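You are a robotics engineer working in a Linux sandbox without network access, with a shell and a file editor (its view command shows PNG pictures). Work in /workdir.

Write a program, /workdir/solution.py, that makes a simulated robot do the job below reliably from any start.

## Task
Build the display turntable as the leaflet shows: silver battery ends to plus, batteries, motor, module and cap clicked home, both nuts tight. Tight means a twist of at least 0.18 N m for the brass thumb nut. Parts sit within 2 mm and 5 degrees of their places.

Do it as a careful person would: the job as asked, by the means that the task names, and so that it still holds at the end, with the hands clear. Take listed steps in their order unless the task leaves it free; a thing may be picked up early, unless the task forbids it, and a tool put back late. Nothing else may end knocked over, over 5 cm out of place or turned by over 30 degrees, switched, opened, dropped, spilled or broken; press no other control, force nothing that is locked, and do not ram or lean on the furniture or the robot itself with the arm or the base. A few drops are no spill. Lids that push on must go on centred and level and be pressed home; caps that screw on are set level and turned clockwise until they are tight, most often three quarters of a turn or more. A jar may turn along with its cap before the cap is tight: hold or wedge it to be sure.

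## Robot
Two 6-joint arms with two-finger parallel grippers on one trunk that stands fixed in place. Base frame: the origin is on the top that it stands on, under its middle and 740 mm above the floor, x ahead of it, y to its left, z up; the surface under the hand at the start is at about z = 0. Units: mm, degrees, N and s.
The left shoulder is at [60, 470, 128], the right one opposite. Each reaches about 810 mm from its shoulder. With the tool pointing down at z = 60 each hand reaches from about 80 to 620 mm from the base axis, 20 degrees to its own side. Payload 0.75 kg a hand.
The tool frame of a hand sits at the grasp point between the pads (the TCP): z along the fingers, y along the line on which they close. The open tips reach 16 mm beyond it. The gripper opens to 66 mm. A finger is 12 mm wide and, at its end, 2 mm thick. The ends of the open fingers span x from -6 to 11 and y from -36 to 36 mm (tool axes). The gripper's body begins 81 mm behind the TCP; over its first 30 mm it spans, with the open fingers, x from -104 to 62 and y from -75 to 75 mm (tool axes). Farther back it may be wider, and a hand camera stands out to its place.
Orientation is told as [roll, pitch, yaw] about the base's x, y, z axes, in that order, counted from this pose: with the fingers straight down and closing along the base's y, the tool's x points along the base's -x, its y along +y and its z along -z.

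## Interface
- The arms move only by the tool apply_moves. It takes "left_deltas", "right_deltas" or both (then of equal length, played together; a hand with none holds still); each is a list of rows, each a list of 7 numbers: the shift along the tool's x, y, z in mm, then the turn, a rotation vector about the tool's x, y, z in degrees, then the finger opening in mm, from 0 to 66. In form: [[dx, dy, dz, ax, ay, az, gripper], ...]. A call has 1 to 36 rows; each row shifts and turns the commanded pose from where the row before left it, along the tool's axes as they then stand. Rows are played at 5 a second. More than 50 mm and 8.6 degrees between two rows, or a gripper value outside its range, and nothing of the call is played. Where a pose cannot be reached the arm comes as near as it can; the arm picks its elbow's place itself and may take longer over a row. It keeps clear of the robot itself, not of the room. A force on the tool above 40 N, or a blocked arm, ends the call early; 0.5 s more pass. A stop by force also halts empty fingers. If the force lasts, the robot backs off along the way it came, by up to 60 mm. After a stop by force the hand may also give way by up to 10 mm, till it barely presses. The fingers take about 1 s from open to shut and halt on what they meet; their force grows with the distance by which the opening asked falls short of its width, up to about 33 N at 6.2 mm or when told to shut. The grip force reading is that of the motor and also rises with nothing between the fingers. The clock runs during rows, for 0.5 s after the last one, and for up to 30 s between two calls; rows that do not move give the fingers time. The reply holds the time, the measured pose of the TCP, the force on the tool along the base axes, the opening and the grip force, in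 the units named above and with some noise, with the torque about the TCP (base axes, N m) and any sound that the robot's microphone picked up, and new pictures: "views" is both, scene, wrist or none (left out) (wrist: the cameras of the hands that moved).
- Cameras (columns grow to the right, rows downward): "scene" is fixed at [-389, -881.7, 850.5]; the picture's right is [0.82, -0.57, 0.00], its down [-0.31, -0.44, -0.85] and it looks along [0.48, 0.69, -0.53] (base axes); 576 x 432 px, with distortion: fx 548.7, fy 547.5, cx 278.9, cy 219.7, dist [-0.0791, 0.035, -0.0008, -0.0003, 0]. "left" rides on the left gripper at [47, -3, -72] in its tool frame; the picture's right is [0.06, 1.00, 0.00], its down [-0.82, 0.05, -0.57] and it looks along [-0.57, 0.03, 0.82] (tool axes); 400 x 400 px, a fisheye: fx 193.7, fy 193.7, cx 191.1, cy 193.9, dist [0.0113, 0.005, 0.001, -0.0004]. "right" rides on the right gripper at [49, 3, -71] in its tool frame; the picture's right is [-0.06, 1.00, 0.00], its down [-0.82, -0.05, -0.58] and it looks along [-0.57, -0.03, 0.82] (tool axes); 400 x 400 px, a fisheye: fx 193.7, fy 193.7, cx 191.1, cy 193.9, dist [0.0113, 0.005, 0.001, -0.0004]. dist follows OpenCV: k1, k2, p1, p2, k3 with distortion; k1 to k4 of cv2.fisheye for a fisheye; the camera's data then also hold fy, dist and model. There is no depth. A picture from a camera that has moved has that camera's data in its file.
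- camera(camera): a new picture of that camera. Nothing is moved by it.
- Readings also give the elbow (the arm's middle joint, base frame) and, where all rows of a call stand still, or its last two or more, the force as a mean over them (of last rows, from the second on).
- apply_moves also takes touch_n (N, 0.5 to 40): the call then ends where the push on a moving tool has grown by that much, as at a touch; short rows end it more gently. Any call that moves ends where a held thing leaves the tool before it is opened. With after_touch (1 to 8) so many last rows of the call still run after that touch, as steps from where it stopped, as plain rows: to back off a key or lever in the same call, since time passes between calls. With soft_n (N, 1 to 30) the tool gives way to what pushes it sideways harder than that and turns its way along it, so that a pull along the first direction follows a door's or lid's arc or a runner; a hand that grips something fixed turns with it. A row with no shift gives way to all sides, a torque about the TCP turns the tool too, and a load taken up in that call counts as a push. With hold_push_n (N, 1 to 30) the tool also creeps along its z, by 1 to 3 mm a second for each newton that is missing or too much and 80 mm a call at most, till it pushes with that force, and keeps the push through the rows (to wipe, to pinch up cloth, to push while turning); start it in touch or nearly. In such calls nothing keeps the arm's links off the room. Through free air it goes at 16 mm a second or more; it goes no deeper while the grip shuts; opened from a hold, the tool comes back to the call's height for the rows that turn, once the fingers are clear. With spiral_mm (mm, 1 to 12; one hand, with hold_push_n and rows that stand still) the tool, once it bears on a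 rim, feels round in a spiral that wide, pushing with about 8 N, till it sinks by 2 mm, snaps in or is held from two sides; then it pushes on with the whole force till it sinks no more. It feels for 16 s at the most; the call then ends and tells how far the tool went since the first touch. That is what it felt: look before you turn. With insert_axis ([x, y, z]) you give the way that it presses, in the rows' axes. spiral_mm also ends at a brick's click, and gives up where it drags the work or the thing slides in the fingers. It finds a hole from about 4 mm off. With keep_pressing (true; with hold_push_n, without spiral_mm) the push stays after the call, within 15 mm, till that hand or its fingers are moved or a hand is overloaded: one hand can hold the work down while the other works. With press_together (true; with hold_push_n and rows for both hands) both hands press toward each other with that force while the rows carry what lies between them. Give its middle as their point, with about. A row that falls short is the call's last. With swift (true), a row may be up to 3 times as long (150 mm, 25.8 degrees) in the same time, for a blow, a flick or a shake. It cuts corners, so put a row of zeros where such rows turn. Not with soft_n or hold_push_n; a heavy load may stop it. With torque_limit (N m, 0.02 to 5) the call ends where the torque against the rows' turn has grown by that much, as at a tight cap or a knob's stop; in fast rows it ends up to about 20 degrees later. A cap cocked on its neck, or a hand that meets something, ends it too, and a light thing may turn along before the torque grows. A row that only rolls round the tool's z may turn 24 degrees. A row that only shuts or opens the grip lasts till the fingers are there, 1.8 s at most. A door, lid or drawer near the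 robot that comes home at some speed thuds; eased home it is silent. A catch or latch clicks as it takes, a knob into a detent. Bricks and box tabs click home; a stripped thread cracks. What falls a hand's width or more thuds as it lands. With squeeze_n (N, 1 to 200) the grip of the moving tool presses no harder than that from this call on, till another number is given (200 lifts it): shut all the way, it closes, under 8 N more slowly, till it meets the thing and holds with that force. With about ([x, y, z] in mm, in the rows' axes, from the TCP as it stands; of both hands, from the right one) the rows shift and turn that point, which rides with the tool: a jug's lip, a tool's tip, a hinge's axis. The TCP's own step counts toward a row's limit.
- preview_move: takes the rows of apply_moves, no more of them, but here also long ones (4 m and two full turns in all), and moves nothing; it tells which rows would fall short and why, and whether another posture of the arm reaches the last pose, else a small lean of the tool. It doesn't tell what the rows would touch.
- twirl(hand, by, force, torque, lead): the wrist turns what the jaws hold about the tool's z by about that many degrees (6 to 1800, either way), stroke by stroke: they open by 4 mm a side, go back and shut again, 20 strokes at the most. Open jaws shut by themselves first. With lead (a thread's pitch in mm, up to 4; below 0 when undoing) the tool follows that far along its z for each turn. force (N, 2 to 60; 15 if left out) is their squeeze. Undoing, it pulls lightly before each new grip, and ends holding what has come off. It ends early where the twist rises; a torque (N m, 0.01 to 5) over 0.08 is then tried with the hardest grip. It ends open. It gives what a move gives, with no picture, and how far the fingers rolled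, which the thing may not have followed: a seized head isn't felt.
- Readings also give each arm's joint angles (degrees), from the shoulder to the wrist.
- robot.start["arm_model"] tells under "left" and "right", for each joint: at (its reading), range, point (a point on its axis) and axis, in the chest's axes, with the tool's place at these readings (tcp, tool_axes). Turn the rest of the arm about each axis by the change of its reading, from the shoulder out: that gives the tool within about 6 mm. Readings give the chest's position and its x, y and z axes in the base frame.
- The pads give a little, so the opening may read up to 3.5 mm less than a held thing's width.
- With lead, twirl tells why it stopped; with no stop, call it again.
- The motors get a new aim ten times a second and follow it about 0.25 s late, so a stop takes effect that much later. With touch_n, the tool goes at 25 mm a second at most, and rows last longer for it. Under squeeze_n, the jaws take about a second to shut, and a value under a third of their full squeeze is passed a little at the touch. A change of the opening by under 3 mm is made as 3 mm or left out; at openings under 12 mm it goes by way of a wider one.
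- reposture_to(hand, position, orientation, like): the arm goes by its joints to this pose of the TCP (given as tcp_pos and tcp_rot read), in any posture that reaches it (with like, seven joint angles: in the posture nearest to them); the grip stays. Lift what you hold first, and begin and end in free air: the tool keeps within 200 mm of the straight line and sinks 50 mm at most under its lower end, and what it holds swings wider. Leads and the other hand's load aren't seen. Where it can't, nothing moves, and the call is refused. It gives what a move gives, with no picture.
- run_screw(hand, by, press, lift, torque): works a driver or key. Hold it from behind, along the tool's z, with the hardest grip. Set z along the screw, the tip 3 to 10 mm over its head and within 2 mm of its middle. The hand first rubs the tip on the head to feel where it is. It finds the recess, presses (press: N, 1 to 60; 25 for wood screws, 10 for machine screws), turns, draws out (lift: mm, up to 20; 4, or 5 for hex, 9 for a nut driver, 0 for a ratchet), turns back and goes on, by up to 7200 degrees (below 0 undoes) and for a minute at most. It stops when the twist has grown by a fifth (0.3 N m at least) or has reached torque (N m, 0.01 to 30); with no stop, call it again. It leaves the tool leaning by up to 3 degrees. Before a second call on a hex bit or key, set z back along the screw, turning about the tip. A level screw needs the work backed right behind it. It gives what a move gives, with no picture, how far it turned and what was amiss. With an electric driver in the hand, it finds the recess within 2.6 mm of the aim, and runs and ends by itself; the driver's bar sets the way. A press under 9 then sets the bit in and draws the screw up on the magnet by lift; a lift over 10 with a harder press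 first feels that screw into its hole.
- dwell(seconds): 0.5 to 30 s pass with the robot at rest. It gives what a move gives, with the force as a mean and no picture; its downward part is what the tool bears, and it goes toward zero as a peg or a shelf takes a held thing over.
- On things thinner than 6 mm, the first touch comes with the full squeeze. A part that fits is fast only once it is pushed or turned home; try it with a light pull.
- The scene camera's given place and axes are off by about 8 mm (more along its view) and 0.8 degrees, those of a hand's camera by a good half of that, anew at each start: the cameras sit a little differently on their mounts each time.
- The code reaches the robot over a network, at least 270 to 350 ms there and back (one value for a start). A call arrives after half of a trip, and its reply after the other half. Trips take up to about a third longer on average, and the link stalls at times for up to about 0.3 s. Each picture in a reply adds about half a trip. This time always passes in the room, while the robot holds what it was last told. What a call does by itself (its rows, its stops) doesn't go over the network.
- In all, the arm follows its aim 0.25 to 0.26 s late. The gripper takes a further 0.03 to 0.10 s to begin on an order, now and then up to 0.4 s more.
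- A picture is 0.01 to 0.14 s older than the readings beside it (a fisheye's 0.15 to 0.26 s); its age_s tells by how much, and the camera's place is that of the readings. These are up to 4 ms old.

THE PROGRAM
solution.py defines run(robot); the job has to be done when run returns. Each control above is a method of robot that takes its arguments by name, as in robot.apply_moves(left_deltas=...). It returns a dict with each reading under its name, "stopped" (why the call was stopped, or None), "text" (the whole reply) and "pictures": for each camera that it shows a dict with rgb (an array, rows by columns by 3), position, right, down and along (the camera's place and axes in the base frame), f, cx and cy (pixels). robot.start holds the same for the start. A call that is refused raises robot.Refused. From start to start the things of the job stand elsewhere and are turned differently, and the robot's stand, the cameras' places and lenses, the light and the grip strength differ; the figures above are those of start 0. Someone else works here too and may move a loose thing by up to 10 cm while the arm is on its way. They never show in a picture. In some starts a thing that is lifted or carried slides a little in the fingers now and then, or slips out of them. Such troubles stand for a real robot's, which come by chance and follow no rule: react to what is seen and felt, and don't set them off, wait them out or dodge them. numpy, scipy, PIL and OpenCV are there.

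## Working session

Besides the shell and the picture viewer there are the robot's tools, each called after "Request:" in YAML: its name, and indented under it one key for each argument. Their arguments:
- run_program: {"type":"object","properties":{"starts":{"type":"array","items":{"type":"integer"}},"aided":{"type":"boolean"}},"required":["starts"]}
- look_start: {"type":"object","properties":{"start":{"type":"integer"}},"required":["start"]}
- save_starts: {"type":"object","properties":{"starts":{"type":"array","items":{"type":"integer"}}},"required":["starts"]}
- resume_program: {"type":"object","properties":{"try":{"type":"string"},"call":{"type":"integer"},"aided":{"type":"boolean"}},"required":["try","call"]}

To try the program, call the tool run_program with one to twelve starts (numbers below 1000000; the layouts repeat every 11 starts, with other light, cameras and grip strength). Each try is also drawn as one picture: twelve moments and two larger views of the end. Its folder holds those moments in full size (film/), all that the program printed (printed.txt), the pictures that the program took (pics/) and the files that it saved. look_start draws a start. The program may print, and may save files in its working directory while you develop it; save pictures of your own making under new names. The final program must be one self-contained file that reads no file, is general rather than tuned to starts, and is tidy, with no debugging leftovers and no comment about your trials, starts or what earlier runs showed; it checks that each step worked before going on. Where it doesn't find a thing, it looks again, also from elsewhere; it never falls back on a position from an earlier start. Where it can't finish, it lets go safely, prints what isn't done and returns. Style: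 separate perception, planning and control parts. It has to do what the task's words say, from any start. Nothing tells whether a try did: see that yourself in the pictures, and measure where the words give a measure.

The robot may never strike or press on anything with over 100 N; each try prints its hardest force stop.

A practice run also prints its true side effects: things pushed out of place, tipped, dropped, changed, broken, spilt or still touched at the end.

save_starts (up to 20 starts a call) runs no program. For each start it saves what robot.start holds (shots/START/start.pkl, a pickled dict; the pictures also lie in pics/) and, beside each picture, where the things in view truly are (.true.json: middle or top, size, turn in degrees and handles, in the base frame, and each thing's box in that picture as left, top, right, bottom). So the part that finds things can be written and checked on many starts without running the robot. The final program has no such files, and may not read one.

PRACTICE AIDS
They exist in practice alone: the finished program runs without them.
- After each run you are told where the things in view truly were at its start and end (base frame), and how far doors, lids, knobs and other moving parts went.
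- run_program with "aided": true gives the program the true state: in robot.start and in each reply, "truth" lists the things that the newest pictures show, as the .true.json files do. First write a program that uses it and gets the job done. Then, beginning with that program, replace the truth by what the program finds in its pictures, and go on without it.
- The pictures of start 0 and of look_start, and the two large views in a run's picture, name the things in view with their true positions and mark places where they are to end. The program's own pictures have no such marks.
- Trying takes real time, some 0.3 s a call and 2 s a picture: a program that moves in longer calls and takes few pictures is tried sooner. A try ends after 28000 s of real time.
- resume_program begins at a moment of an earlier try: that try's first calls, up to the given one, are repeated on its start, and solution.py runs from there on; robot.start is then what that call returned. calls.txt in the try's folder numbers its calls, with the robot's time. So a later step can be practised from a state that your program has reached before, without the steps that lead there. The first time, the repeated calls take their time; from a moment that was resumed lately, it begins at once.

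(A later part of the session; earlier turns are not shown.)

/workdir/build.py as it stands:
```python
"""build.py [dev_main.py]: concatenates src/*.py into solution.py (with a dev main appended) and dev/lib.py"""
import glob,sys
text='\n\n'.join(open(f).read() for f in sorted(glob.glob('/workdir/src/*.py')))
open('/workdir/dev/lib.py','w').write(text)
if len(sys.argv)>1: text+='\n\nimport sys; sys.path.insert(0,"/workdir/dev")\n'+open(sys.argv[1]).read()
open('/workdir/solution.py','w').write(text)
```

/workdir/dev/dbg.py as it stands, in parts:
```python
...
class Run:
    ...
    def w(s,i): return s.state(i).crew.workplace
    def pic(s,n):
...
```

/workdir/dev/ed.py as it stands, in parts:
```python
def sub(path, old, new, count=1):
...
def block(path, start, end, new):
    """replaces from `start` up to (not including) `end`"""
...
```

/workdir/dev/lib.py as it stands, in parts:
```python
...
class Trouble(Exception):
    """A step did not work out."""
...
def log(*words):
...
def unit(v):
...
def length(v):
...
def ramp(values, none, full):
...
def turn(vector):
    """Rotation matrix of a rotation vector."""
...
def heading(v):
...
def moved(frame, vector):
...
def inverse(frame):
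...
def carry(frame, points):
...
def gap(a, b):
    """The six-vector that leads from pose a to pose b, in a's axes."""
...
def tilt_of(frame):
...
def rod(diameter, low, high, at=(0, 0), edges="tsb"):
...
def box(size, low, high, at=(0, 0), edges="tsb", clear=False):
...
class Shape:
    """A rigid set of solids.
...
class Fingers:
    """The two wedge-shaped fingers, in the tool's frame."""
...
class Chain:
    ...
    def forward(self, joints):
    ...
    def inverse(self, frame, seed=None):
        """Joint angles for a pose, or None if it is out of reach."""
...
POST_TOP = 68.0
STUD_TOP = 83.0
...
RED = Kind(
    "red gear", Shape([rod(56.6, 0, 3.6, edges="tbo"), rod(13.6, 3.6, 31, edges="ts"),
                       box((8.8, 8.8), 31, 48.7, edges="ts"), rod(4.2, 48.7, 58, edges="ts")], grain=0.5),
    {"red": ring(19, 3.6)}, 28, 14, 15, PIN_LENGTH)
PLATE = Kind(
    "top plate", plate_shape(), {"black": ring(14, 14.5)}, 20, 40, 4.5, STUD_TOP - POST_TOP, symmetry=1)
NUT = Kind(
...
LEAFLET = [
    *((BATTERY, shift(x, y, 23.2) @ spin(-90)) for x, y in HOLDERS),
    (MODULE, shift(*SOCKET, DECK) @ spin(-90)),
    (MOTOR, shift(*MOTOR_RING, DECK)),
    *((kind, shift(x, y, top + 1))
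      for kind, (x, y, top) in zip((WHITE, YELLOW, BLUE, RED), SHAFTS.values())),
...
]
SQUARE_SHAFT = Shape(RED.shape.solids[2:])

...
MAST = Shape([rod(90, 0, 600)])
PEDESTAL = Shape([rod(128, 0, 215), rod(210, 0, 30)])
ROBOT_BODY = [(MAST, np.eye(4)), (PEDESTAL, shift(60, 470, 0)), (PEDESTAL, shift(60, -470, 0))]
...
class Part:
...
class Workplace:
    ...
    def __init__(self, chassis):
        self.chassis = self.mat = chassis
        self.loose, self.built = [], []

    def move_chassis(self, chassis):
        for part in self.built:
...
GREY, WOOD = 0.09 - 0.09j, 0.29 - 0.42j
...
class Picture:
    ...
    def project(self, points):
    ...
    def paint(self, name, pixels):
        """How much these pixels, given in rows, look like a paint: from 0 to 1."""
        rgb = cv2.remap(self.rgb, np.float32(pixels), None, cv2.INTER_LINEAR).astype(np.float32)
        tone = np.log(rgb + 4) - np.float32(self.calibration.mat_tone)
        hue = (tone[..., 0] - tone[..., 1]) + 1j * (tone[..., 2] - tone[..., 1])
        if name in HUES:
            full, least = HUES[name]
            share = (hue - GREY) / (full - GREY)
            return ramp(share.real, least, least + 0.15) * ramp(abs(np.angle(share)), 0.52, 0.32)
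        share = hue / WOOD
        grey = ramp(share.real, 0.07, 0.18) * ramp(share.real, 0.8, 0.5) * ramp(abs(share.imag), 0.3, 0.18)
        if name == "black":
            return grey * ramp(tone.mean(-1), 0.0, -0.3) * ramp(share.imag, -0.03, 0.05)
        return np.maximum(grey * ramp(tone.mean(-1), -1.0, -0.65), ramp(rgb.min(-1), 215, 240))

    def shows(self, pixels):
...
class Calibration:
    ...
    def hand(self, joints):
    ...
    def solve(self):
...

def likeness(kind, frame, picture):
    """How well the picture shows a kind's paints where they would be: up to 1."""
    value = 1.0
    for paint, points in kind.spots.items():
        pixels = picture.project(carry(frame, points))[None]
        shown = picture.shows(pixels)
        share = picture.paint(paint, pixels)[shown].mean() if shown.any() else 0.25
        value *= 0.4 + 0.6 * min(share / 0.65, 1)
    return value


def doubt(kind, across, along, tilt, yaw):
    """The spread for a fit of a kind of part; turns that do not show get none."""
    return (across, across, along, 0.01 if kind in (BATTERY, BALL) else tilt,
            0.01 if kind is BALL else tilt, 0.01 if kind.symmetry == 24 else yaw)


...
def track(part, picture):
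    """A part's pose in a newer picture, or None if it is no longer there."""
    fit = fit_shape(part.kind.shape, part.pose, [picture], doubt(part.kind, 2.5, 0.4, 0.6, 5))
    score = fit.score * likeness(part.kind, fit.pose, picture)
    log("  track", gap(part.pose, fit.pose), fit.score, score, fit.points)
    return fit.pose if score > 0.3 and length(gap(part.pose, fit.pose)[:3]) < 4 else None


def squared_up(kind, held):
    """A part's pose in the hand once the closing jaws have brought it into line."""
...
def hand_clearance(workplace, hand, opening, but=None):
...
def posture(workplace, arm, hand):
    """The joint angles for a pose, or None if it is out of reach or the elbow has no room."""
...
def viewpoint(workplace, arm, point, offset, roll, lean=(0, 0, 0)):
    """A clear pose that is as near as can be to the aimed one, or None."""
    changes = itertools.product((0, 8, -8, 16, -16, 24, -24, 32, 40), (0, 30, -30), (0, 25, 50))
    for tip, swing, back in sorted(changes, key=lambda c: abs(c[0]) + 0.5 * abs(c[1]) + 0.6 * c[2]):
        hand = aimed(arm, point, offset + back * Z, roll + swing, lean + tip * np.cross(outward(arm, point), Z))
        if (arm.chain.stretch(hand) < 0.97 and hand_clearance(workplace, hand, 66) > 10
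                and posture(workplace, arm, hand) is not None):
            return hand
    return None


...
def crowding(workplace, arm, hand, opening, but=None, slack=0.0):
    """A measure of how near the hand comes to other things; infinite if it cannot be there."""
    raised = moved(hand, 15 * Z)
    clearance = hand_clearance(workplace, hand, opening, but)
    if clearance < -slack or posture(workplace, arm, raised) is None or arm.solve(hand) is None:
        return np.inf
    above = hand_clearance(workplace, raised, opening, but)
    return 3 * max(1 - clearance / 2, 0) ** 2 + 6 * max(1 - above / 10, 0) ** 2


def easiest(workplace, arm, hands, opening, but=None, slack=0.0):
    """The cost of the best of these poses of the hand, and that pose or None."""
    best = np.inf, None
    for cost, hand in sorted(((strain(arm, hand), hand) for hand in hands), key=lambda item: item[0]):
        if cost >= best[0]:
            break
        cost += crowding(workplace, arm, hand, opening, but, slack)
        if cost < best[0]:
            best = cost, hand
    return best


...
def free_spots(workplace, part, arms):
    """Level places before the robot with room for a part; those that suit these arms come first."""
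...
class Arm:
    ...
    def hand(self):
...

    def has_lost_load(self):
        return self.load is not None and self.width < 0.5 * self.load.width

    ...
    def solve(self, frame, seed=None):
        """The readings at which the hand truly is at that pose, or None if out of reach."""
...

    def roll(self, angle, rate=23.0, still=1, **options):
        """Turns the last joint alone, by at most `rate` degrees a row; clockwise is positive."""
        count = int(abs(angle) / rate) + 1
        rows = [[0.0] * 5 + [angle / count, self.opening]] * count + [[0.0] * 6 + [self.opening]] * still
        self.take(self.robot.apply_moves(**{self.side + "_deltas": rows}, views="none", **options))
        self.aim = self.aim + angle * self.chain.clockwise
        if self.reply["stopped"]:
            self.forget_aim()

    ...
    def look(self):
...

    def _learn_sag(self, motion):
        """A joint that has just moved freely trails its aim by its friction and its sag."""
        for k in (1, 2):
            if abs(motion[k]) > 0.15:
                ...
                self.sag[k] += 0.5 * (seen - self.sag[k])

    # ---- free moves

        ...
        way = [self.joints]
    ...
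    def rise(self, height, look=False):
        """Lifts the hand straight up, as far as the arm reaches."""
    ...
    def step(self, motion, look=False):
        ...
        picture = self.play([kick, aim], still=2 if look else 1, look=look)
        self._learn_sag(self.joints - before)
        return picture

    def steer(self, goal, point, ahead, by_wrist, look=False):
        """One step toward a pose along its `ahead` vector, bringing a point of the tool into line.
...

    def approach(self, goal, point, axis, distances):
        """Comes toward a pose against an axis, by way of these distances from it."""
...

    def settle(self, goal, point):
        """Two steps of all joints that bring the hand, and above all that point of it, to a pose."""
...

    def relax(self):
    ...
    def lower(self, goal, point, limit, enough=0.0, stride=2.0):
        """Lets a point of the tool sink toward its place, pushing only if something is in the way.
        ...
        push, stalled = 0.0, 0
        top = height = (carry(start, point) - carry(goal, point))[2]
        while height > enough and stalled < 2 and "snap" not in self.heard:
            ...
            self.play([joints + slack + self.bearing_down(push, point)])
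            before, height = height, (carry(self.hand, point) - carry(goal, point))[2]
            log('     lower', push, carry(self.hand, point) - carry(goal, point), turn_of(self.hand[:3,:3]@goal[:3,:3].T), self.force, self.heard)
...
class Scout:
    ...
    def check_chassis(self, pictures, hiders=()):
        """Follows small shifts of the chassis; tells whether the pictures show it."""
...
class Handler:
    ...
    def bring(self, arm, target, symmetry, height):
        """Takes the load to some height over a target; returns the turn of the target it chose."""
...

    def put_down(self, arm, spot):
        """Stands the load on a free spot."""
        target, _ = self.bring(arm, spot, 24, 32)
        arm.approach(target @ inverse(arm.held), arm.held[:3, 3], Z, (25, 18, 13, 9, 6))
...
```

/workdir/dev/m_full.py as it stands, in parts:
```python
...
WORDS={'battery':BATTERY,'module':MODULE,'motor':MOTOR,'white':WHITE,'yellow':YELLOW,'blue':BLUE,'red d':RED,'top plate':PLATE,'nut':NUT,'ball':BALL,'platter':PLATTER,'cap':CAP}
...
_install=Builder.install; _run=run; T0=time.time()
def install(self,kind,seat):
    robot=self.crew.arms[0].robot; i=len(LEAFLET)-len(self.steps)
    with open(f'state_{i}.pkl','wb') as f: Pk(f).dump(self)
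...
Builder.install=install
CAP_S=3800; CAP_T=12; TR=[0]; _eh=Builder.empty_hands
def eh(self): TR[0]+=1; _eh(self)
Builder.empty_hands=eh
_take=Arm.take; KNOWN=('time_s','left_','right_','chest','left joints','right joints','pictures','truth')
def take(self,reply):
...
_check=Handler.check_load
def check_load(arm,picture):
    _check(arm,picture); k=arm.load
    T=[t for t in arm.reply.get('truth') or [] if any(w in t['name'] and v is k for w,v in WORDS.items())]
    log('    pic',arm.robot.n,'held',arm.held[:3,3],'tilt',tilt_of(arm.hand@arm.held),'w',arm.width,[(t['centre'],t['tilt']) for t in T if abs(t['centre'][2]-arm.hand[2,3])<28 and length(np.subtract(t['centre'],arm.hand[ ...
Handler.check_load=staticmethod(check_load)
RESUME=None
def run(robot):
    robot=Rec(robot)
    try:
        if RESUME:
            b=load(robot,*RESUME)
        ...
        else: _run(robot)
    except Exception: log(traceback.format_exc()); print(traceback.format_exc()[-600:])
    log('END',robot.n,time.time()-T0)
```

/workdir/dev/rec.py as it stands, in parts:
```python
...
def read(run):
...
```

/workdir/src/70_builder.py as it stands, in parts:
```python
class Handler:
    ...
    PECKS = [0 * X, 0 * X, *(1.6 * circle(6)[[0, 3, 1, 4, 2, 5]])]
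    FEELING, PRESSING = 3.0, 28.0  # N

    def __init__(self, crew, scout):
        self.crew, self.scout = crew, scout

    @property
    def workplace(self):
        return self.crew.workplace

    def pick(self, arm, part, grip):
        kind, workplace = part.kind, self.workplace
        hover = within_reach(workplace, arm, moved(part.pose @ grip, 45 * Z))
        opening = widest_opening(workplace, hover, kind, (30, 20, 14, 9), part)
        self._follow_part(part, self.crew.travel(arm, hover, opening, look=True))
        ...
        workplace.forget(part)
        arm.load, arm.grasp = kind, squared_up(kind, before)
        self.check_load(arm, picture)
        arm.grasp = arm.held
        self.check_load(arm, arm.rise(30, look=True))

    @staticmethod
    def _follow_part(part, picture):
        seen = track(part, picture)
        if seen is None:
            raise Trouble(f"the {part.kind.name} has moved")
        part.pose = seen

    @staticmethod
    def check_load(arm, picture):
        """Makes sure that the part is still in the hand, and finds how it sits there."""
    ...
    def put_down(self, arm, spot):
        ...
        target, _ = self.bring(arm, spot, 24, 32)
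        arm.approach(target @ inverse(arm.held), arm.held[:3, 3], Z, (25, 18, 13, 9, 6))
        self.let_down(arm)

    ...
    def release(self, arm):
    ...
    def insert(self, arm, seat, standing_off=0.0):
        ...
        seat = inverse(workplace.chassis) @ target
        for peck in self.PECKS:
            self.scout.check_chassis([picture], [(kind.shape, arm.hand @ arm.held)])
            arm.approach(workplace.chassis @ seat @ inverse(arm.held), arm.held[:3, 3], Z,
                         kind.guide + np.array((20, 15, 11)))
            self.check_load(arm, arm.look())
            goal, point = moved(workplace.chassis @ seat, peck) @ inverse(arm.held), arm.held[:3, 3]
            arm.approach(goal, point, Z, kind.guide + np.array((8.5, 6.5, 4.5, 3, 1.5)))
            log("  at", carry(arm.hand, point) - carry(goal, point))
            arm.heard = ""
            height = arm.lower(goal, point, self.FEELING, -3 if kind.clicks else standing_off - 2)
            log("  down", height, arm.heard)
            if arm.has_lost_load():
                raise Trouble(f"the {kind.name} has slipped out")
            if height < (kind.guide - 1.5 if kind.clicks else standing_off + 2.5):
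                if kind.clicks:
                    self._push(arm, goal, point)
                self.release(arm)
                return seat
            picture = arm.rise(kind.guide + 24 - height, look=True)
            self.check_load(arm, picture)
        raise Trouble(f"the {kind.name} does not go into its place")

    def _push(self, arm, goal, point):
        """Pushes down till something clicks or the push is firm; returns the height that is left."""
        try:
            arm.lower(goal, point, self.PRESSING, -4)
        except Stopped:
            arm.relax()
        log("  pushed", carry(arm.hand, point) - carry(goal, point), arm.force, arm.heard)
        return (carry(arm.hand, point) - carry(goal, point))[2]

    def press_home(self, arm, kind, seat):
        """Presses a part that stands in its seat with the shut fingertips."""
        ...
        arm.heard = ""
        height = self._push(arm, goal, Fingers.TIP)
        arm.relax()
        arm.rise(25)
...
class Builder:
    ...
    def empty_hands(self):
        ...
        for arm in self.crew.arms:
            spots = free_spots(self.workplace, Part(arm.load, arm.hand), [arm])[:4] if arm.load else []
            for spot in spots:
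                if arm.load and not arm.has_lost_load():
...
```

```bash
cd /workdir/runs && grep -n "SURVEY\|STEP\|PLAN\|TROUBLE\|LOST\|SEATED\|SLID\|seated\|!!\|pushed\|down\|inspect" 030_start12/out.txt | sed 's/np.float64//g' | cut -c1-900 | head -32; grep -n "STEP\|PLAN\|TROUBLE\|LOST\|SEATED\|SLID\|seated\|!!\|pushed\|down" 030_start13/out.txt | cut -c1-200 | head -18; sed -n '284,327p' 030_start17/out.txt | cut -c1-170 | grep -v lower; sed -n '308,325p' 030_start17/out.txt | grep lower
```

```text
6:SURVEY 15 [('platter', [417.0, -111.0, 10.0], (0.81)), ('red gear', [384.0, -253.0, 11.0], (0.62)), ('blue gear', [228.0, -135.0, 11.0], (0.71)), ('top plate', [416.0, 390.0, 14.0], (0.7)), ('white gear', [517.0, -283.0, 10.0], (0.66)), ('battery', [302.0, 252.0, 10.0], (0.63)), ('battery', [202.0, 202.0, 5.0], (0.54)), ('module', [236.0, 21.0, 10.0], (0.69)), ('nut', [251.0, 142.0, 9.0], (0.78)), ('nut', [286.0, -98.0, 10.0], (0.76)), ('yellow gear', [223.0, -61.0, 9.0], (0.75)), ('motor', [240.0, 412.0, 11.0], (0.65)), ('cap', [319.0, -151.0, 9.0], (0.8)), ('ball', [240.0, 242.0, 10.0], (0.62)), ('ball', [196.0, 95.0, 0.0], (0.54)), ('ball', [235.0, 303.0, 10.0], (0.53))]
7:STEP 0 battery call 42 sim 177.40 wall 119.30 cpu 30.28
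8:  inspect left [('battery', [302.9, 251.6, 9.2], 0, (0.64)), ('battery', [200.1, 200.3, 1.8], 0, (0.58)), ('ball', [230.2, 304.6, 11.4], 0, (0.62)), ('ball', [239.8, 240.7, 9.6], 0, (0.61))]
9:PLAN battery left 1.39 7.00 False
32:  down 3.56 
35:  pushed [ 0.22  1.07 -0.76] [ 2.1 -1.5 14.5] snap
37:  seated [-0.7   0.05 -0.53 -0.    1.54  1.32] 0.57 1.00 227
38:STEP 1 battery call 81 sim 270.00 wall 176.61 cpu 34.24
39:  inspect left [('battery', [201.1, 197.0, -8.6], 17, (0.4)), ('nut', [252.9, 142.4, 8.4], 0, (0.75)), ('ball', [230.8, 306.3, 10.4], 0, (0.62)), ('ball', [240.5, 241.9, 8.8], 0, (0.46)), ('ball', [201.8, 93.4, 0.0], 0, (0.36))]
40:PLAN battery left inf False False
41:TROUBLE no way to grip the battery is free
42:  inspect left [('battery', [119.5, 197.0, -0.1], 0, (0.62)), ('nut', [252.7, 143.1, 8.9], 0, (0.75)), ('ball', [230.5, 306.1, 11.9], 0, (0.58)), ('ball', [239.2, 243.2, 12.3], 0, (0.57)), ('ball', [200.0, 101.6, 9.6], 0, (0.42))]
43:TROUBLE the battery is not where it was seen
44:  inspect left [('battery', [118.3, 196.7, -2.3], 0, (0.64))]
45:PLAN battery left 2.52 14.00 False
70:  down 0.63 snap
71:  pushed [0.37 0.58 0.63] [-1.3  2.2  8.3] snap
73:  seated [-0.28  0.19  1.24 -0.   -0.74 -0.41] 0.60 1.00 213
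74:STEP 2 module call 123 sim 368.40 wall 238.35 cpu 42.63
75:  inspect left [('module', [237.1, 20.5, 7.5], 0, (0.63)), ('ball', [196.5, 95.3, -1.1], 0, (0.58))]
76:PLAN module left 0.61 0.00 False
97:  down 5.17 
105:  pushed [ 0.54 -0.27  3.43] [-1.3  2.1 34. ] 
120:  pushed [ 2.47  0.25 -1.25] [ 1.5 -1.8 30.9] snap
122:  seated [-0.1   0.07 -1.24  0.2   2.12  0.45] 0.68 1.00 233
123:STEP 3 motor call 187 sim 488.60 wall 341.00 cpu 46.84
124:  inspect left [('motor', [239.6, 412.0, 10.6], 0, (0.64)), ('ball', [231.4, 302.8, 11.0], 0, (0.56))]
125:PLAN motor left 0.14 0.00 False
128:TROUBLE the motor has moved
129:  inspect left [('motor', [239.1, 412.8, 12.4], 0, (0.61)), ('ball', [231.4, 303.2, 11.1], 0, (0.55))]
130:PLAN motor left 0.13 0.00 False
133:TROUBLE the motor has moved
4:STEP 0 battery call 42 sim 169.80 wall 116.40 cpu 27.37
6:PLAN battery left 0.60 7.00 False
30:  down 3.36 
33:  pushed [-0.39  0.46 -1.2 ] [-1.6  1.7 11.9] snap
35:  seated [-0.55 -0.05 -0.13  0.    0.56  0.44] 0.58 1.00 194
36:STEP 1 battery call 82 sim 265.50 wall 169.65 cpu 29.93
38:PLAN battery left 2.49 14.00 False
62:  down 3.29 
66:  pushed [-0.25  0.17 -1.62] [-0.5  3.2 11.9] snap
68:  seated [-0.53 -0.1  -0.17  0.    0.36  0.38] 0.56 1.00 200
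69:STEP 2 module call 122 sim 343.50 wall 223.22 cpu 32.61
71:PLAN module left 2.96 14.00 False
92:  down 4.75 
98:  pushed [-0.6   1.31 -2.75] [ 0.6 -1.2 21.5] snap
100:  seated [-0.76 -0.42  0.65  0.16  0.4   0.35] 0.67 1.00 286
101:STEP 3 motor call 160 sim 425.10 wall 280.39 cpu 35.07
103:PLAN motor left 0.15 0.00 False
106:TROUBLE the motor has moved
  track [-0.88  0.23  0.17  0.09 -0.15  0.  ] 0.47 0.47 215
  track [ 0.1   0.29 -0.03 -0.2  -0.35  0.  ] 0.43 0.43 187
  miss [ 2.21 -0.36  0.78] [ 0.64 -0.16  2.58]
  closed 12.90 29.80 [-0.55 -1.26  1.67]
  inhand [-0.26  0.09 -0.31  0.16  0.01  0.48] 0.42 [-0.    0.16 -0.96  0.33 -0.44  6.04] 0.43 146
    pic 390 held [ 1.69  0.04 30.48] tilt 0.24 w 12.90 [([342.0, -391.0, 39.0], 0)]
  inhand [-0.25 -0.1   0.04  0.28 -0.48  0.76] 0.44 [-0.33 -0.11  0.26  0.32 -0.49  3.44] 0.45 147
    pic 391 held [ 1.29 -0.15 30.52] tilt 1.81 w 12.90 [([344.0, -390.0, 72.0], 1)]
  inhand [-0.21 -0.14 -0.16 -0.2  -0.08  0.81] 0.40 [ 0.11 -0.46 -0.76 -1.17 -0.62 -6.12] 0.42 146
    pic 392 held [ 1.46 -0.03 30.32] tilt 0.67 w 12.90 [([317.0, -39.0, 131.0], 0)]
  chassis [-0.4   0.28 -0.19 -0.    0.02  0.01] 0.62 272
  inhand [-0.26 -0.06 -0.1  -0.25 -0.29  1.04] 0.39 [-0.19 -0.15 -0.06 -0.37 -0.65  7.96] 0.47 146
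  SLID
    pic 396 held [ 1.28  0.01 30.41] tilt 0.94 w 12.90 [([314.0, -39.0, 111.0], 1)]
  at [ 0.07  0.38 16.75]
  down 15.94 
  inhand [-0.09  0.16 -0.06  0.19  1.29  0.82] 0.45 [-0.15  0.18  0.27  0.27  2.02  9.75] 0.54 146
  SLID
    pic 406 held [ 1.78  0.13 30.68] tilt 0.84 w 12.90 [([316.0, -35.0, 124.0], 1)]
  chassis [ 0.22 -0.04  0.1   0.01  0.03 -0.02] 0.65 264
  inhand [-0.09 -0.   -0.12  0.19 -0.09  0.98] 0.53 [-0.05 -0.06 -0.26  0.19 -0.29  3.15] 0.53 144
    pic 410 held [ 1.66  0.07 30.56] tilt 0.66 w 12.90 [([314.0, -38.0, 112.0], 0)]
  at [ 1.26  0.93 19.04]
  down -0.16 
  chassis [ 0.16  0.17 -0.03 -0.05  0.06  0.07] 0.57 782
     lower 0.00 [ 1.66  1.58 17.74] [ 0.52 -0.31  0.01] [-0.1  0.8  2.8] 
     lower 0.00 [ 1.45  1.12 15.84] [ 0.43 -0.29 -0.09] [0.8 1.6 1.3] 
     lower 0 [ 1.3   1.13 15.54] [ 0.44 -0.19 -0.08] [-0.6 -0.1  6.5] 
     lower 2.50 [ 0.24  0.41 11.04] [ 0.46 -0.09 -0.07] [-1.1  0.   2.9] 
     lower 0 [0.06 0.31 8.64] [ 0.28  0.04 -0.07] [-1.3 -1.8  1.7] 
     lower 0 [0.26 0.41 7.34] [ 0.28  0.04 -0.07] [-1.1 -0.7  2.9] 
     lower 0 [0.25 0.2  5.54] [ 0.28  0.04 -0.06] [-0.3 -1.3  2.8] 
     lower 0 [0.05 0.3  4.24] [ 0.28  0.04 -0.06] [-1.  -1.7  3.5] 
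     lower 0 [0.24 0.2  2.94] [ 0.28  0.04 -0.06] [-1.6 -0.8  3.5] 
     lower 0 [0.24 0.19 1.34] [ 0.28  0.04 -0.05] [-1.3 -1.2  3.3] 
     lower 0 [0.13 0.49 0.24] [ 0.28  0.04 -0.05] [-0.7 -1.5  3. ] 
     lower 0 [ 0.13  0.49 -0.06] [ 0.28  0.05 -0.05] [-1.5 -1.  10.2] 
     lower 2.50 [ 0.2   0.64 -0.16] [ 0.56 -0.1  -0.05] [ 1.2  1.6 12.1] 
     lower 3.00 [ 0.21  0.64 -0.16] [ 0.56 -0.1   0.25] [-1.2 -3.7 10.1] 
     lower 3.00 [ 0.21  0.63 -0.16] [ 0.56 -0.1   0.35] [-2.4  -2.69  9.75] 
```

```bash
cd /workdir/runs && sed -n '76,122p' 030_start12/out.txt | cut -c1-150 | grep -v "inhand\|track"; sed -n '80,106p' 030_start17/out.txt | cut -c1-150 | grep -v "inhand\|track"
```

```text
PLAN module left 0.61 0.00 False
  miss [ 0.3  -0.61 -0.91] [ 0.59 -1.58  2.27]
  closed 17.10 33.30 [ 0.8  -2.73  4.06]
    pic 134 held [ 1.17  0.36 18.97] tilt 1.50 w 17.10 [([240.0, 19.0, 19.0], 0)]
    pic 135 held [ 1.23  0.4  18.67] tilt 2.37 w 17.10 [([240.0, 21.0, 46.0], 1)]
    pic 137 held [ 1.27  0.52 18.94] tilt 1.64 w 17.10 [([418.0, 129.0, 67.0], 1)]
  chassis [-0.17 -0.69 -0.52 -0.07 -0.06 -0.11] 0.60 342
    pic 141 held [ 1.12  0.42 18.94] tilt 0.19 w 17.10 [([418.0, 131.0, 47.0], 1)]
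  at [ 0.47 -0.76  8.18]
     lower 0.00 [ 1.37 -1.43  7.84] [-0.12 -0.54  0.21] [ 0.3 -0.7  2.2] 
     lower 2.50 [ 0.25 -1.08  5.37] [ 0.07 -0.64 -0.  ] [ 1.7 -0.4  4.9] 
     lower 0 [ 0.34 -0.98  5.37] [ 0.07 -0.64 -0.  ] [-5.1  4.2  3.6] 
     lower 2.50 [ 0.44 -1.08  5.27] [ 0.07 -0.64 -0.  ] [0.2 0.5 8.4] 
     lower 3.00 [ 0.44 -0.98  5.27] [ 0.07 -0.64 -0.  ] [ 2.1 -2.8 11. ] 
     lower 3.00 [ 0.44 -0.98  5.17] [ 0.07 -0.64 -0.  ] [ 2.11 -2.35 11.15] 
  down 5.17 
     lower 0.00 [ 0.47 -1.02  5.15] [-0.03 -0.74 -0.  ] [ 1.  -2.  12.2] 
     lower 5.60 [ 0.46 -1.02  4.95] [-0.03 -0.74 -0.  ] [ 1.8 -0.7 15.1] 
     lower 11.20 [ 0.21 -0.53  4.45] [-0.03 -0.63 -0.01] [-2.5  2.9 18.9] 
     lower 16.80 [ 0.31 -0.53  4.25] [-0.03 -0.64  0.09] [ 2.  -1.7 27.4] 
     lower 22.40 [ 0.29 -0.47  3.93] [-0.13 -0.63  0.09] [ 0.5 -0.4 29.5] 
     lower 28.00 [ 0.59 -0.37  3.53] [-0.13 -0.63  0.19] [-1.5  1.6 33.7] 
     lower 28.00 [ 0.54 -0.27  3.43] [-0.13 -0.53  0.18] [-1.3  2.1 34. ] 
  pushed [ 0.54 -0.27  3.43] [-1.3  2.1 34. ] 
     lower 0.00 [ 1.68 -0.7   8.45] [-0.57 -0.5  -0.  ] [ 0.9 -0.6  3.3] 
     lower 0.00 [ 2.07 -0.7   7.15] [-0.57 -0.49 -0.01] [ 0.6 -0.9  3.1] 
     lower 0.00 [ 2.38 -0.58  6.16] [-0.47 -0.5  -0.  ] [ 0.3 -0.1  3.8] 
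     lower 0.00 [ 2.39 -0.62  5.23] [-0.58 -0.59 -0.02] [ 0.4 -1.7  6. ] 
     lower 0.00 [ 2.68 -0.85  5.12] [-0.68 -0.58 -0.02] [ 1.2 -1.   7.1] 
     lower 5.60 [ 2.53 -0.1   4.47] [-0.47 -0.4   0.19] [-0.2  1.4  9.9] 
     lower 11.20 [2.66 0.09 3.96] [-0.47 -0.51  0.28] [ 3.2 -2.1 18.7] 
     lower 16.80 [2.5  2.   0.35] [-0.07 -0.31  0.29] [ 2.7 -1.4 20.5] 
     lower 0 [2.53 1.79 0.61] [-0.36 -0.21  0.48] [-2.4  1.2  9.7] 
     lower 5.60 [2.63 1.59 0.41] [-0.36 -0.21  0.48] [ 1.5 -0.7 15.2] 
     lower 11.20 [2.63 1.59 0.21] [-0.36 -0.21  0.48] [-0.7  0.6 18.7] 
     lower 16.80 [ 2.55  1.45 -0.12] [-0.47 -0.3   0.47] [-1.1  1.8 22.7] 
     lower 22.40 [ 2.41  1.09 -0.31] [-0.37 -0.41  0.47] [ 1.3 -1.3 27.2] 
     lower 28.00 [ 2.47  0.25 -1.25] [-0.48 -0.61  0.36] [ 1.5 -1.8 30.9] snap
  pushed [ 2.47  0.25 -1.25] [ 1.5 -1.8 30.9] snap
  chassis [ 0.15 -0.01 -0.12  0.04 -0.12 -0.01] 0.60 859
  seated [-0.1   0.07 -1.24  0.2   2.12  0.45] 0.68 1.00 233
    pic 136 held [ 2.01  0.15 21.28] tilt 0.36 w 17.20 [([367.0, -21.0, 43.0], 1)]
  at [ 0.92 -0.72  8.28]
     lower 0.00 [ 1.05 -1.4   7.82] [-0.18 -0.08 -0.11] [ 2.7 -2.5  2.1] 
     lower 2.50 [ 0.34 -0.85  6.5 ] [ 0.03 -0.07 -0.32] [-3.3  6.7  2.3] 
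     lower 2.50 [ 0.34 -0.81  6.5 ] [ 0.13 -0.06 -0.31] [-4.   5.   3.6] 
     lower 3.00 [ 0.34 -0.81  6.3 ] [ 0.13 -0.06 -0.31] [-1.7  2.7  4.8] 
     lower 3.00 [ 0.34 -0.81  6.2 ] [ 0.13 -0.06 -0.31] [-1.6  3.1  4.2] 
  down 6.20 
    pic 147 held [ 2.11  0.08 21.2 ] tilt 0.25 w 17.20 [([369.0, -24.0, 60.0], 1)]
  chassis [ 0.21 -0.58  0.85 -0.16 -0.05  0.09] 0.67 246
    pic 151 held [ 2.13  0.12 21.19] tilt 0.51 w 17.20 [([368.0, -22.0, 50.0], 2)]
  at [ 0.61 -0.17  7.63]
     lower 0.00 [ 0.61 -0.5   6.33] [-0.18 -0.24 -0.09] [ 2.6 -3.8  2.6] 
     lower 0.00 [ 0.6  -0.6   6.03] [-0.18 -0.24 -0.09] [ 1.  -1.3  1.8] 
     lower 2.50 [ 0.03 -0.36  5.04] [ 0.02 -0.32 -0.28] [ 1.5 -1.6  6. ] 
     lower 2.50 [ 0.03 -0.36  4.94] [ 0.02 -0.32 -0.28] [ 0.7 -0.6  6.9] 
     lower 3.00 [ 0.03 -0.26  4.84] [ 0.03 -0.32 -0.28] [ 5.1 -6.3 10. ] 
     lower 3.00 [ 0.03 -0.26  4.84] [ 0.03 -0.32 -0.28] [ 3.9 -5.3 10.2] 
  down 4.84 
     lower 0.00 [ 0.06 -0.23  4.78] [-0.16 -0.44 -0.39] [ 4.2 -6.  11. ] 
     lower 5.60 [0.06 0.81 3.95] [ 0.24 -0.41 -0.47] [-5.   5.6 11.2] 
     lower 5.60 [0.06 0.91 3.85] [ 0.24 -0.41 -0.48] [-3.1  4.7 13.1] 
     lower 11.20 [0.19 0.97 3.78] [ 0.15 -0.52 -0.48] [ 3.1 -3.9 20.2] 
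     lower 16.80 [ 0.2   1.87 -0.97] [ 0.87 -0.87 -0.83] [ 3.3 -7.1 22.3] snap
  pushed [ 0.2   1.87 -0.97] [ 3.3 -7.1 22.3] snap
```

```bash
cd /workdir/dev && cat > t54.py <<'EOF'
from dbg import *
import re,sys,ast
CH={0:(313,110),1:(363,110),7:(363,110),8:(363,110),9:(363,110),2:(363,10),5:(363,10),3:(313,-40),6:(313,-40),10:(313,-40),4:(313,60)}
rows={}
for run in sys.argv[1:]:
    R=Run(run); ch=np.array([*CH[int(run.split('start')[1])%11],0.]); step=0
    for l in open(R.dir+'/out.txt'):
        if l.startswith('STEP'): step=int(l.split()[1]); w=R.w(step)
        m=re.match(r'\s+pic (\d+) held \[(.*?)\] tilt (\S+) w (\S+) \[\((\[.*?\])',l)
        if m:
            p=R.pic(int(m[1])); held=np.array(m[2].split(),float); k=LEAFLET[step][0]
            est=carry(inverse(w.chassis),carry(p.hand,held)); tr=np.array(ast.literal_eval(m[5]))-ch
            if length(tr[:2])<110 and tr[2]>25:
                e=est-tr; e[2]+=k.height/2; xa=unit((inverse(w.chassis)@p.hand)[:3,0]*(X+Y))
                rows.setdefault(k.name,[]).append([*e,e@xa,e@np.cross(xa,Z),heading(xa)])
for k,v in rows.items():
    v=np.array(v); print(k,len(v),'mean',v.mean(0)[:5],'sd',v.std(0)[:5])
    if k=='module': print(v)
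EOF
python3 t54.py 030_start17 030_start12 030_start13 030_start11 029_start17 029_start14
```

```text
battery 26 mean [-0.17  0.74 -1.33  0.39 -0.1 ] sd [0.34 0.4  0.42 0.75 0.36]
module 14 mean [-0.14  0.01 -1.37  0.17  0.11] sd [0.47 0.55 0.63 0.53 0.48]
[[ -0.22   0.58  -0.18   0.58  -0.22  90.23]
 [  0.22   0.78  -0.61   0.78   0.23  90.6 ]
 [ -0.41   0.58  -1.19   0.58  -0.41  89.58]
 [  0.17   0.05  -0.56   0.05   0.17  90.73]
 [ -0.42  -0.87  -1.83  -0.87  -0.42  89.91]
 [ -0.06  -0.62  -1.83  -0.62  -0.06  89.97]
 [  0.08  -0.28  -1.94  -0.28   0.08  90.  ]
 [ -0.93  -0.18  -1.98  -0.18  -0.93  89.82]
 [  0.52   0.44  -1.01   0.45   0.51  89.16]
 [  0.06  -0.11  -1.31  -0.11   0.06  89.62]
 [  0.78   0.87  -0.74   0.89   0.75  88.37]
 [ -0.75  -0.42  -1.95   0.41   0.76 -89.28]
 [ -0.31  -0.77  -2.02   0.77   0.31 -90.07]
 [ -0.71   0.03  -2.08  -0.03   0.71 -89.85]]
motor 54 mean [ 1.56 -0.12 -2.92 -1.42  0.65] sd [1.23 0.62 1.34 1.34 0.35]
white gear 5 mean [-0.65 -0.7   0.08  0.93  0.21] sd [0.19 0.39 0.36 0.33 0.29]
yellow gear 7 mean [-0.52 -0.89  0.3   1.03  0.01] sd [0.29 0.27 0.72 0.31 0.26]
blue gear 5 mean [ 0.11  0.64 -2.06 -0.61  0.22] sd [0.25 0.45 0.65 0.43 0.28]
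red gear 7 mean [-0.14 -0.61 -0.06  0.55 -0.16] sd [0.59 0.52 0.4  0.23 0.79]
top plate 5 mean [-0.89  0.92  0.33  1.25 -0.3 ] sd [0.87 0.39 1.36 0.75 0.58]
nut 300 mean [ 1.05 -1.68  4.78  1.35 -1.45] sd [1.79 3.01 6.72 2.59 2.34]
```

```bash
cd /workdir/dev && python3 - <<'EOF'
from ed import *
# paints
sub('30_perception','''            share = (hue - GREY) / (full - GREY)
''','''            share = (hue - GREY) / (full - GREY) * (1 + 0.5 * ramp(np.median(rgb, -1), 215, 245))
''')
block('35_finding','def likeness','def doubt','''def likeness(kind, frame, picture, paints=None):
    """How well the picture shows a kind's paints where they would be: up to 1."""
    value = 1.0
    for paint in paints or kind.spots:
        pixels = picture.project(carry(frame, kind.spots[paint]))[None]
        shown = picture.shows(pixels)
        share = picture.paint(paint, pixels)[shown].mean() if shown.any() else 0.25
        value *= 0.4 + 0.6 * min(share / 0.65, 1)
    return value


''')
sub('35_finding','score = fit.score * likeness(part.kind, fit.pose, picture)','score = fit.score * likeness(part.kind, fit.pose, picture, [part.kind.paint])')
sub('20_kit','''                       box((8.8, 8.8), 31, 48.7, edges="ts"), rod(4.2, 48.7, 58, edges="ts")], grain=0.5),''','''                       rod(11, 31, 48.7, edges=""), rod(4.2, 48.7, 58, edges="ts")], grain=0.5),''')
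sub('20_kit','SQUARE_SHAFT = Shape(RED.shape.solids[2:])','SQUARE_SHAFT = Shape([box((8.8, 8.8), 31, 48.7, edges="ts"), RED.shape.solids[-1]])')
sub('20_kit','20, 40, 4.5, STUD_TOP - POST_TOP, symmetry=1)','20, 40, 4.5, 36, symmetry=1)')
sub('25_workplace','PEDESTAL = Shape([rod(128, 0, 215), rod(210, 0, 30)])','PEDESTAL = Shape([rod(206, 0, 80), rod(70, 80, 150)])')
sub('25_workplace','''        self.loose, self.built = [], []
''','''        self.loose, self.built = [], []
        self.mishaps = []  # poses of a hand at which a grip has failed
''')
block('50_control','    def _learn_sag','    # ---- free moves','''    def _learn_sag(self, motion, wanted):
        """A joint that has just moved freely trails its aim by its friction and its sag."""
        for k in (1, 2):
            if abs(motion[k]) > max(0.15, 0.4 * abs(wanted[k])):
                seen = self.aim[k] - self.joints[k] - np.sign(motion[k]) * self.FRICTION[k]
                self.sag[k] += 0.5 * (np.clip(seen, self.SAG[k] - 1, self.SAG[k] + 1) - self.sag[k])

''')
sub('50_control','self._learn_sag(self.joints - before)','self._learn_sag(self.joints - before, motion)')
block('50_control','    def approach','    def settle','''    def approach(self, goal, point, distances):
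        """Comes down toward a pose by way of these heights over it, unless something is in the way."""
        height = self.height_over(goal, point)
        for k, distance in enumerate(distances):
            before, wanted = height, max(height - distance, 0.3)
            self.steer(goal, point, -wanted * Z, by_wrist=k >= 2)
            height = self.height_over(goal, point)
            if wanted > 4.5 and before - height < 0.15 * wanted:
                log("  blocked", height, wanted, self.force)
                return self.relax()

''')
sub('50_control','''    def has_lost_load(self):''','''    def height_over(self, goal, point):
        return (carry(self.hand, point) - carry(goal, point))[2]

    def has_lost_load(self):''')
sub('50_control','top = height = (carry(start, point) - carry(goal, point))[2]','top = height = self.height_over(goal, point)')
sub('50_control','before, height = height, (carry(self.hand, point) - carry(goal, point))[2]','before, height = height, self.height_over(goal, point)')
sub('50_control','''    def roll(self, angle''','''    def meets_own_body(self, frame):
        """Asks the robot whether a pose close to the arm's pedestal is barred."""
        inward = (self.chain.shoulder - frame[:3, 3]) * (X + Y)
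        joints = self.solve(moved(frame, 4 * unit(inward))) if length(inward) < 235 else None
        if joints is None:
            return False
        row = [*map(float, gap(self.chain.forward(self.aim), self.chain.forward(joints))), 66.0]
        return "no clear posture" in self.robot.preview_move(**{self.side + "_deltas": [row]})["text"]

    def roll(self, angle''')
import re
s=open('../src/70_builder.py').read()
s=re.sub(r'(arm\.approach\(.*?), Z,\s*',lambda m:m.group(1)+', ',s,flags=0)
s=s.replace('arm.held[:3, 3], kind.guide + np.array((20, 15, 11)))','arm.held[:3, 3],\n                         kind.guide + np.array((20, 15, 11)))')
open('../src/70_builder.py','w').write(s)
sub('40_planning','''                and posture(workplace, arm, hand) is not None):
            return hand''','''                and posture(workplace, arm, hand) is not None and not arm.meets_own_body(hand)):
            return hand''')
block('40_planning','    raised = moved(hand, 15 * Z)','def easiest','''    raised = moved(hand, 15 * Z)
    clearance = hand_clearance(workplace, hand, opening, but)
    if (clearance < -slack or posture(workplace, arm, raised) is None or arm.solve(hand) is None
            or any(arm.meets_own_body(moved(hand, up * Z)) for up in (0, 22, 45))):
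        return np.inf
    above = hand_clearance(workplace, raised, opening, but)
    mishaps = sum(abs(gap(hand, other)).max() < 12 for other in workplace.mishaps)
    return 3 * max(1 - clearance / 2, 0) ** 2 + 6 * max(1 - above / 10, 0) ** 2 + 2 * mishaps


''')
sub('70_builder','''        kind, workplace = part.kind, self.workplace
        hover = within_reach''','''        kind, workplace = part.kind, self.workplace
        workplace.mishaps.append(part.pose @ grip)
        hover = within_reach''')
sub('70_builder','''        self.check_load(arm, arm.rise(30, look=True))
''','''        self.check_load(arm, arm.rise(30, look=True))
        workplace.mishaps.pop()
''')
sub('70_builder','''        arm.load, arm.grasp = kind, squared_up(kind, before)
''','''        arm.load, arm.grasp, self.origin = kind, squared_up(kind, before), part.pose
''')
sub('70_builder','''        self.crew, self.scout = crew, scout

    @property
    def workplace(self):
        return self.crew.workplace

    def pick''','''        self.crew, self.scout = crew, scout
        self.origin = None  # where the last part was picked up

    @property
    def workplace(self):
        return self.crew.workplace

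    def pick''')
block('70_builder','        for peck in self.PECKS:','    def _push','''        for peck in self.PECKS:
            self.scout.check_chassis([picture], [(kind.shape, arm.hand @ arm.held)])
            with suppress(Stopped):
                if self._enter(arm, moved(workplace.chassis @ seat, peck), standing_off):
                    self.release(arm)
                    return seat
            height = arm.height_over(target @ inverse(arm.held), arm.held[:3, 3])
            picture = arm.rise(max(kind.guide + 24 - height, 2), look=True)
            self.check_load(arm, picture)
        raise Trouble(f"the {kind.name} does not go into its place")

    def _enter(self, arm, target, standing_off):
        """Lets the load down on a target, and pushes it if it has to click; tells whether it went on."""
        kind = arm.load
        arm.approach(target @ inverse(arm.held), arm.held[:3, 3], kind.guide + np.array((20, 15, 11)))
        self.check_load(arm, arm.look())
        goal, point = target @ inverse(arm.held), arm.held[:3, 3]
        arm.approach(goal, point, kind.guide + np.array((8.5, 6.5, 4.5, 3, 1.5)))
        log("  at", carry(arm.hand, point) - carry(goal, point))
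        arm.heard = ""
        height = arm.lower(goal, point, self.FEELING, -3 if kind.clicks else standing_off - 2)
        log("  down", height, arm.heard)
        if arm.has_lost_load() or height > (kind.guide - 1.5 if kind.clicks else standing_off + 2.5):
            return False
        if kind.clicks:
            self._push(arm, goal, point, self.PUSHING)
        return True

''')
block('70_builder','    def _push','    def press_home','''    @staticmethod
    def _push(arm, goal, point, force):
        """Pushes down till something clicks or that force is reached."""
        with suppress(Stopped):
            arm.lower(goal, point, force, -4)
        log("  pushed", carry(arm.hand, point) - carry(goal, point), arm.force, arm.heard)

''')
sub('70_builder','''        height = self._push(arm, goal, Fingers.TIP)
''','''        self._push(arm, goal, Fingers.TIP, self.PRESSING)
        height = arm.height_over(goal, Fingers.TIP)
''')
sub('70_builder','FEELING, PRESSING = 3.0, 28.0  # N','FEELING, PUSHING, PRESSING = 3.0, 25.0, 33.0  # N')
sub('70_builder','''            spots = free_spots(self.workplace, Part(arm.load, arm.hand), [arm])[:4] if arm.load else []
            for spot in spots:''','''            spots = free_spots(self.workplace, Part(arm.load, arm.hand), [arm])[:3] if arm.load else []
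            for spot in [*spots, self.handler.origin]:''')
sub('/workdir/dev/m_full.py',"KNOWN=('time_s',","KNOWN=('stops so far','time_s',")
block('/workdir/dev/m_full.py','def check_load','Handler.check_load=','''def check_load(arm,picture):
    _check(arm,picture); k=arm.load; TT=arm.reply.get('truth') or []
    T=[t for t in TT if any(w in t['name'] and v is k for w,v in WORDS.items()) and abs(t['centre'][2]-arm.hand[2,3])<28 and length(np.subtract(t['centre'],arm.hand[:3,3]))<50]
    C=[t for t in TT if 'chassis' in t['name']]; e=''
    if T and C:
        w=WP[0].workplace; est=carry(inverse(w.chassis)@arm.hand@arm.held,(0,0,k.height/2)); tr=turn(Z*(-90-C[0]['yaw']))@(np.array(T[0]['centre'])-(*C[0]['centre'][:2],0))
        xa=unit((inverse(w.chassis)@arm.hand)[:3,0]*(X+Y)); d=est-tr
        if length(tr[:2])<110: e=f'ERR {arm.side} {k.name}| {d[0]:.2f} {d[1]:.2f} {d[2]:.2f} {d@xa:.2f} {d@np.cross(xa,Z):.2f}'
    log('    pic',arm.robot.n,'held',arm.held[:3,3],'tilt',tilt_of(arm.hand@arm.held),'w',arm.width,[(t['centre'],t['tilt']) for t in T],e)
''')
sub('/workdir/dev/m_full.py','''def install(self,kind,seat):
''','''WP=[None]
def install(self,kind,seat):
    WP[0]=self
''')
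EOF
cd .. && python3 build.py dev/m_full.py && grep -n "approach(" src/70_builder.py && cat > dev/s.sh <<'EOF'
#!/bin/bash
# summary of a run's out.txt: s.sh 032_start17 [from step]
f=$(ls -d /workdir/runs/$1*)/out.txt
awk -v s="${2:-0}" '/^STEP/{on=($2>=s)} on' $f | grep "STEP\|PLAN\|TROUBLE\|LOST\|SEATED\|SLID\|seated\|!!\|pushed\|down\|blocked\|stroke\|twist\|square\|tight\|no view\|END\|Error" | sed 's/np.float64//g' | cut -c1-${3:-130}
EOF
chmod +x dev/s.sh
```

```text
24:        arm.approach(goal, PAD, (14, 8, 3, 0))
80:        arm.approach(target @ inverse(arm.held), arm.held[:3, 3], (25, 18, 13, 9, 6))
123:        arm.approach(target @ inverse(arm.held), arm.held[:3, 3], kind.guide + np.array((20, 15, 11)))
126:        arm.approach(goal, point, kind.guide + np.array((8.5, 6.5, 4.5, 3, 1.5)))
153:        arm.approach(goal, Fingers.TIP, kind.guide + np.array((17, 11, 6, 3, 1)))
202:        arm.approach(goal, self.GRIP, (16, 12, 7, 2))
```

```bash
cd /workdir/dev && python3 - <<'EOF'
from ed import *
sub('70_builder','''    def put_down(self, arm, spot):
        """Stands the load on a free spot."""
        target, _ = self.bring(arm, spot, 24, 32)''','''    def put_down(self, arm, spot):
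        """Stands the load on a free spot."""
        target, _ = self.bring(arm, spot, 1 if spot is self.origin else 24, 32)''')
sub('/workdir/dev/m_full.py',"log('END',robot.n,time.time()-T0)","import resource; log('END',robot.n,time.time()-T0,'cpu',time.process_time(),'MB',resource.getrusage(0).ru_maxrss//1000)")
sub('/workdir/dev/m_full.py',"print(traceback.format_exc()[-600:])","print(traceback.format_exc()[-150:])")
sub('/workdir/dev/m_full.py',"CAP_T=12","CAP_T=9")
EOF
cd .. && python3 build.py dev/m_full.py
```

```text
(no output)
```

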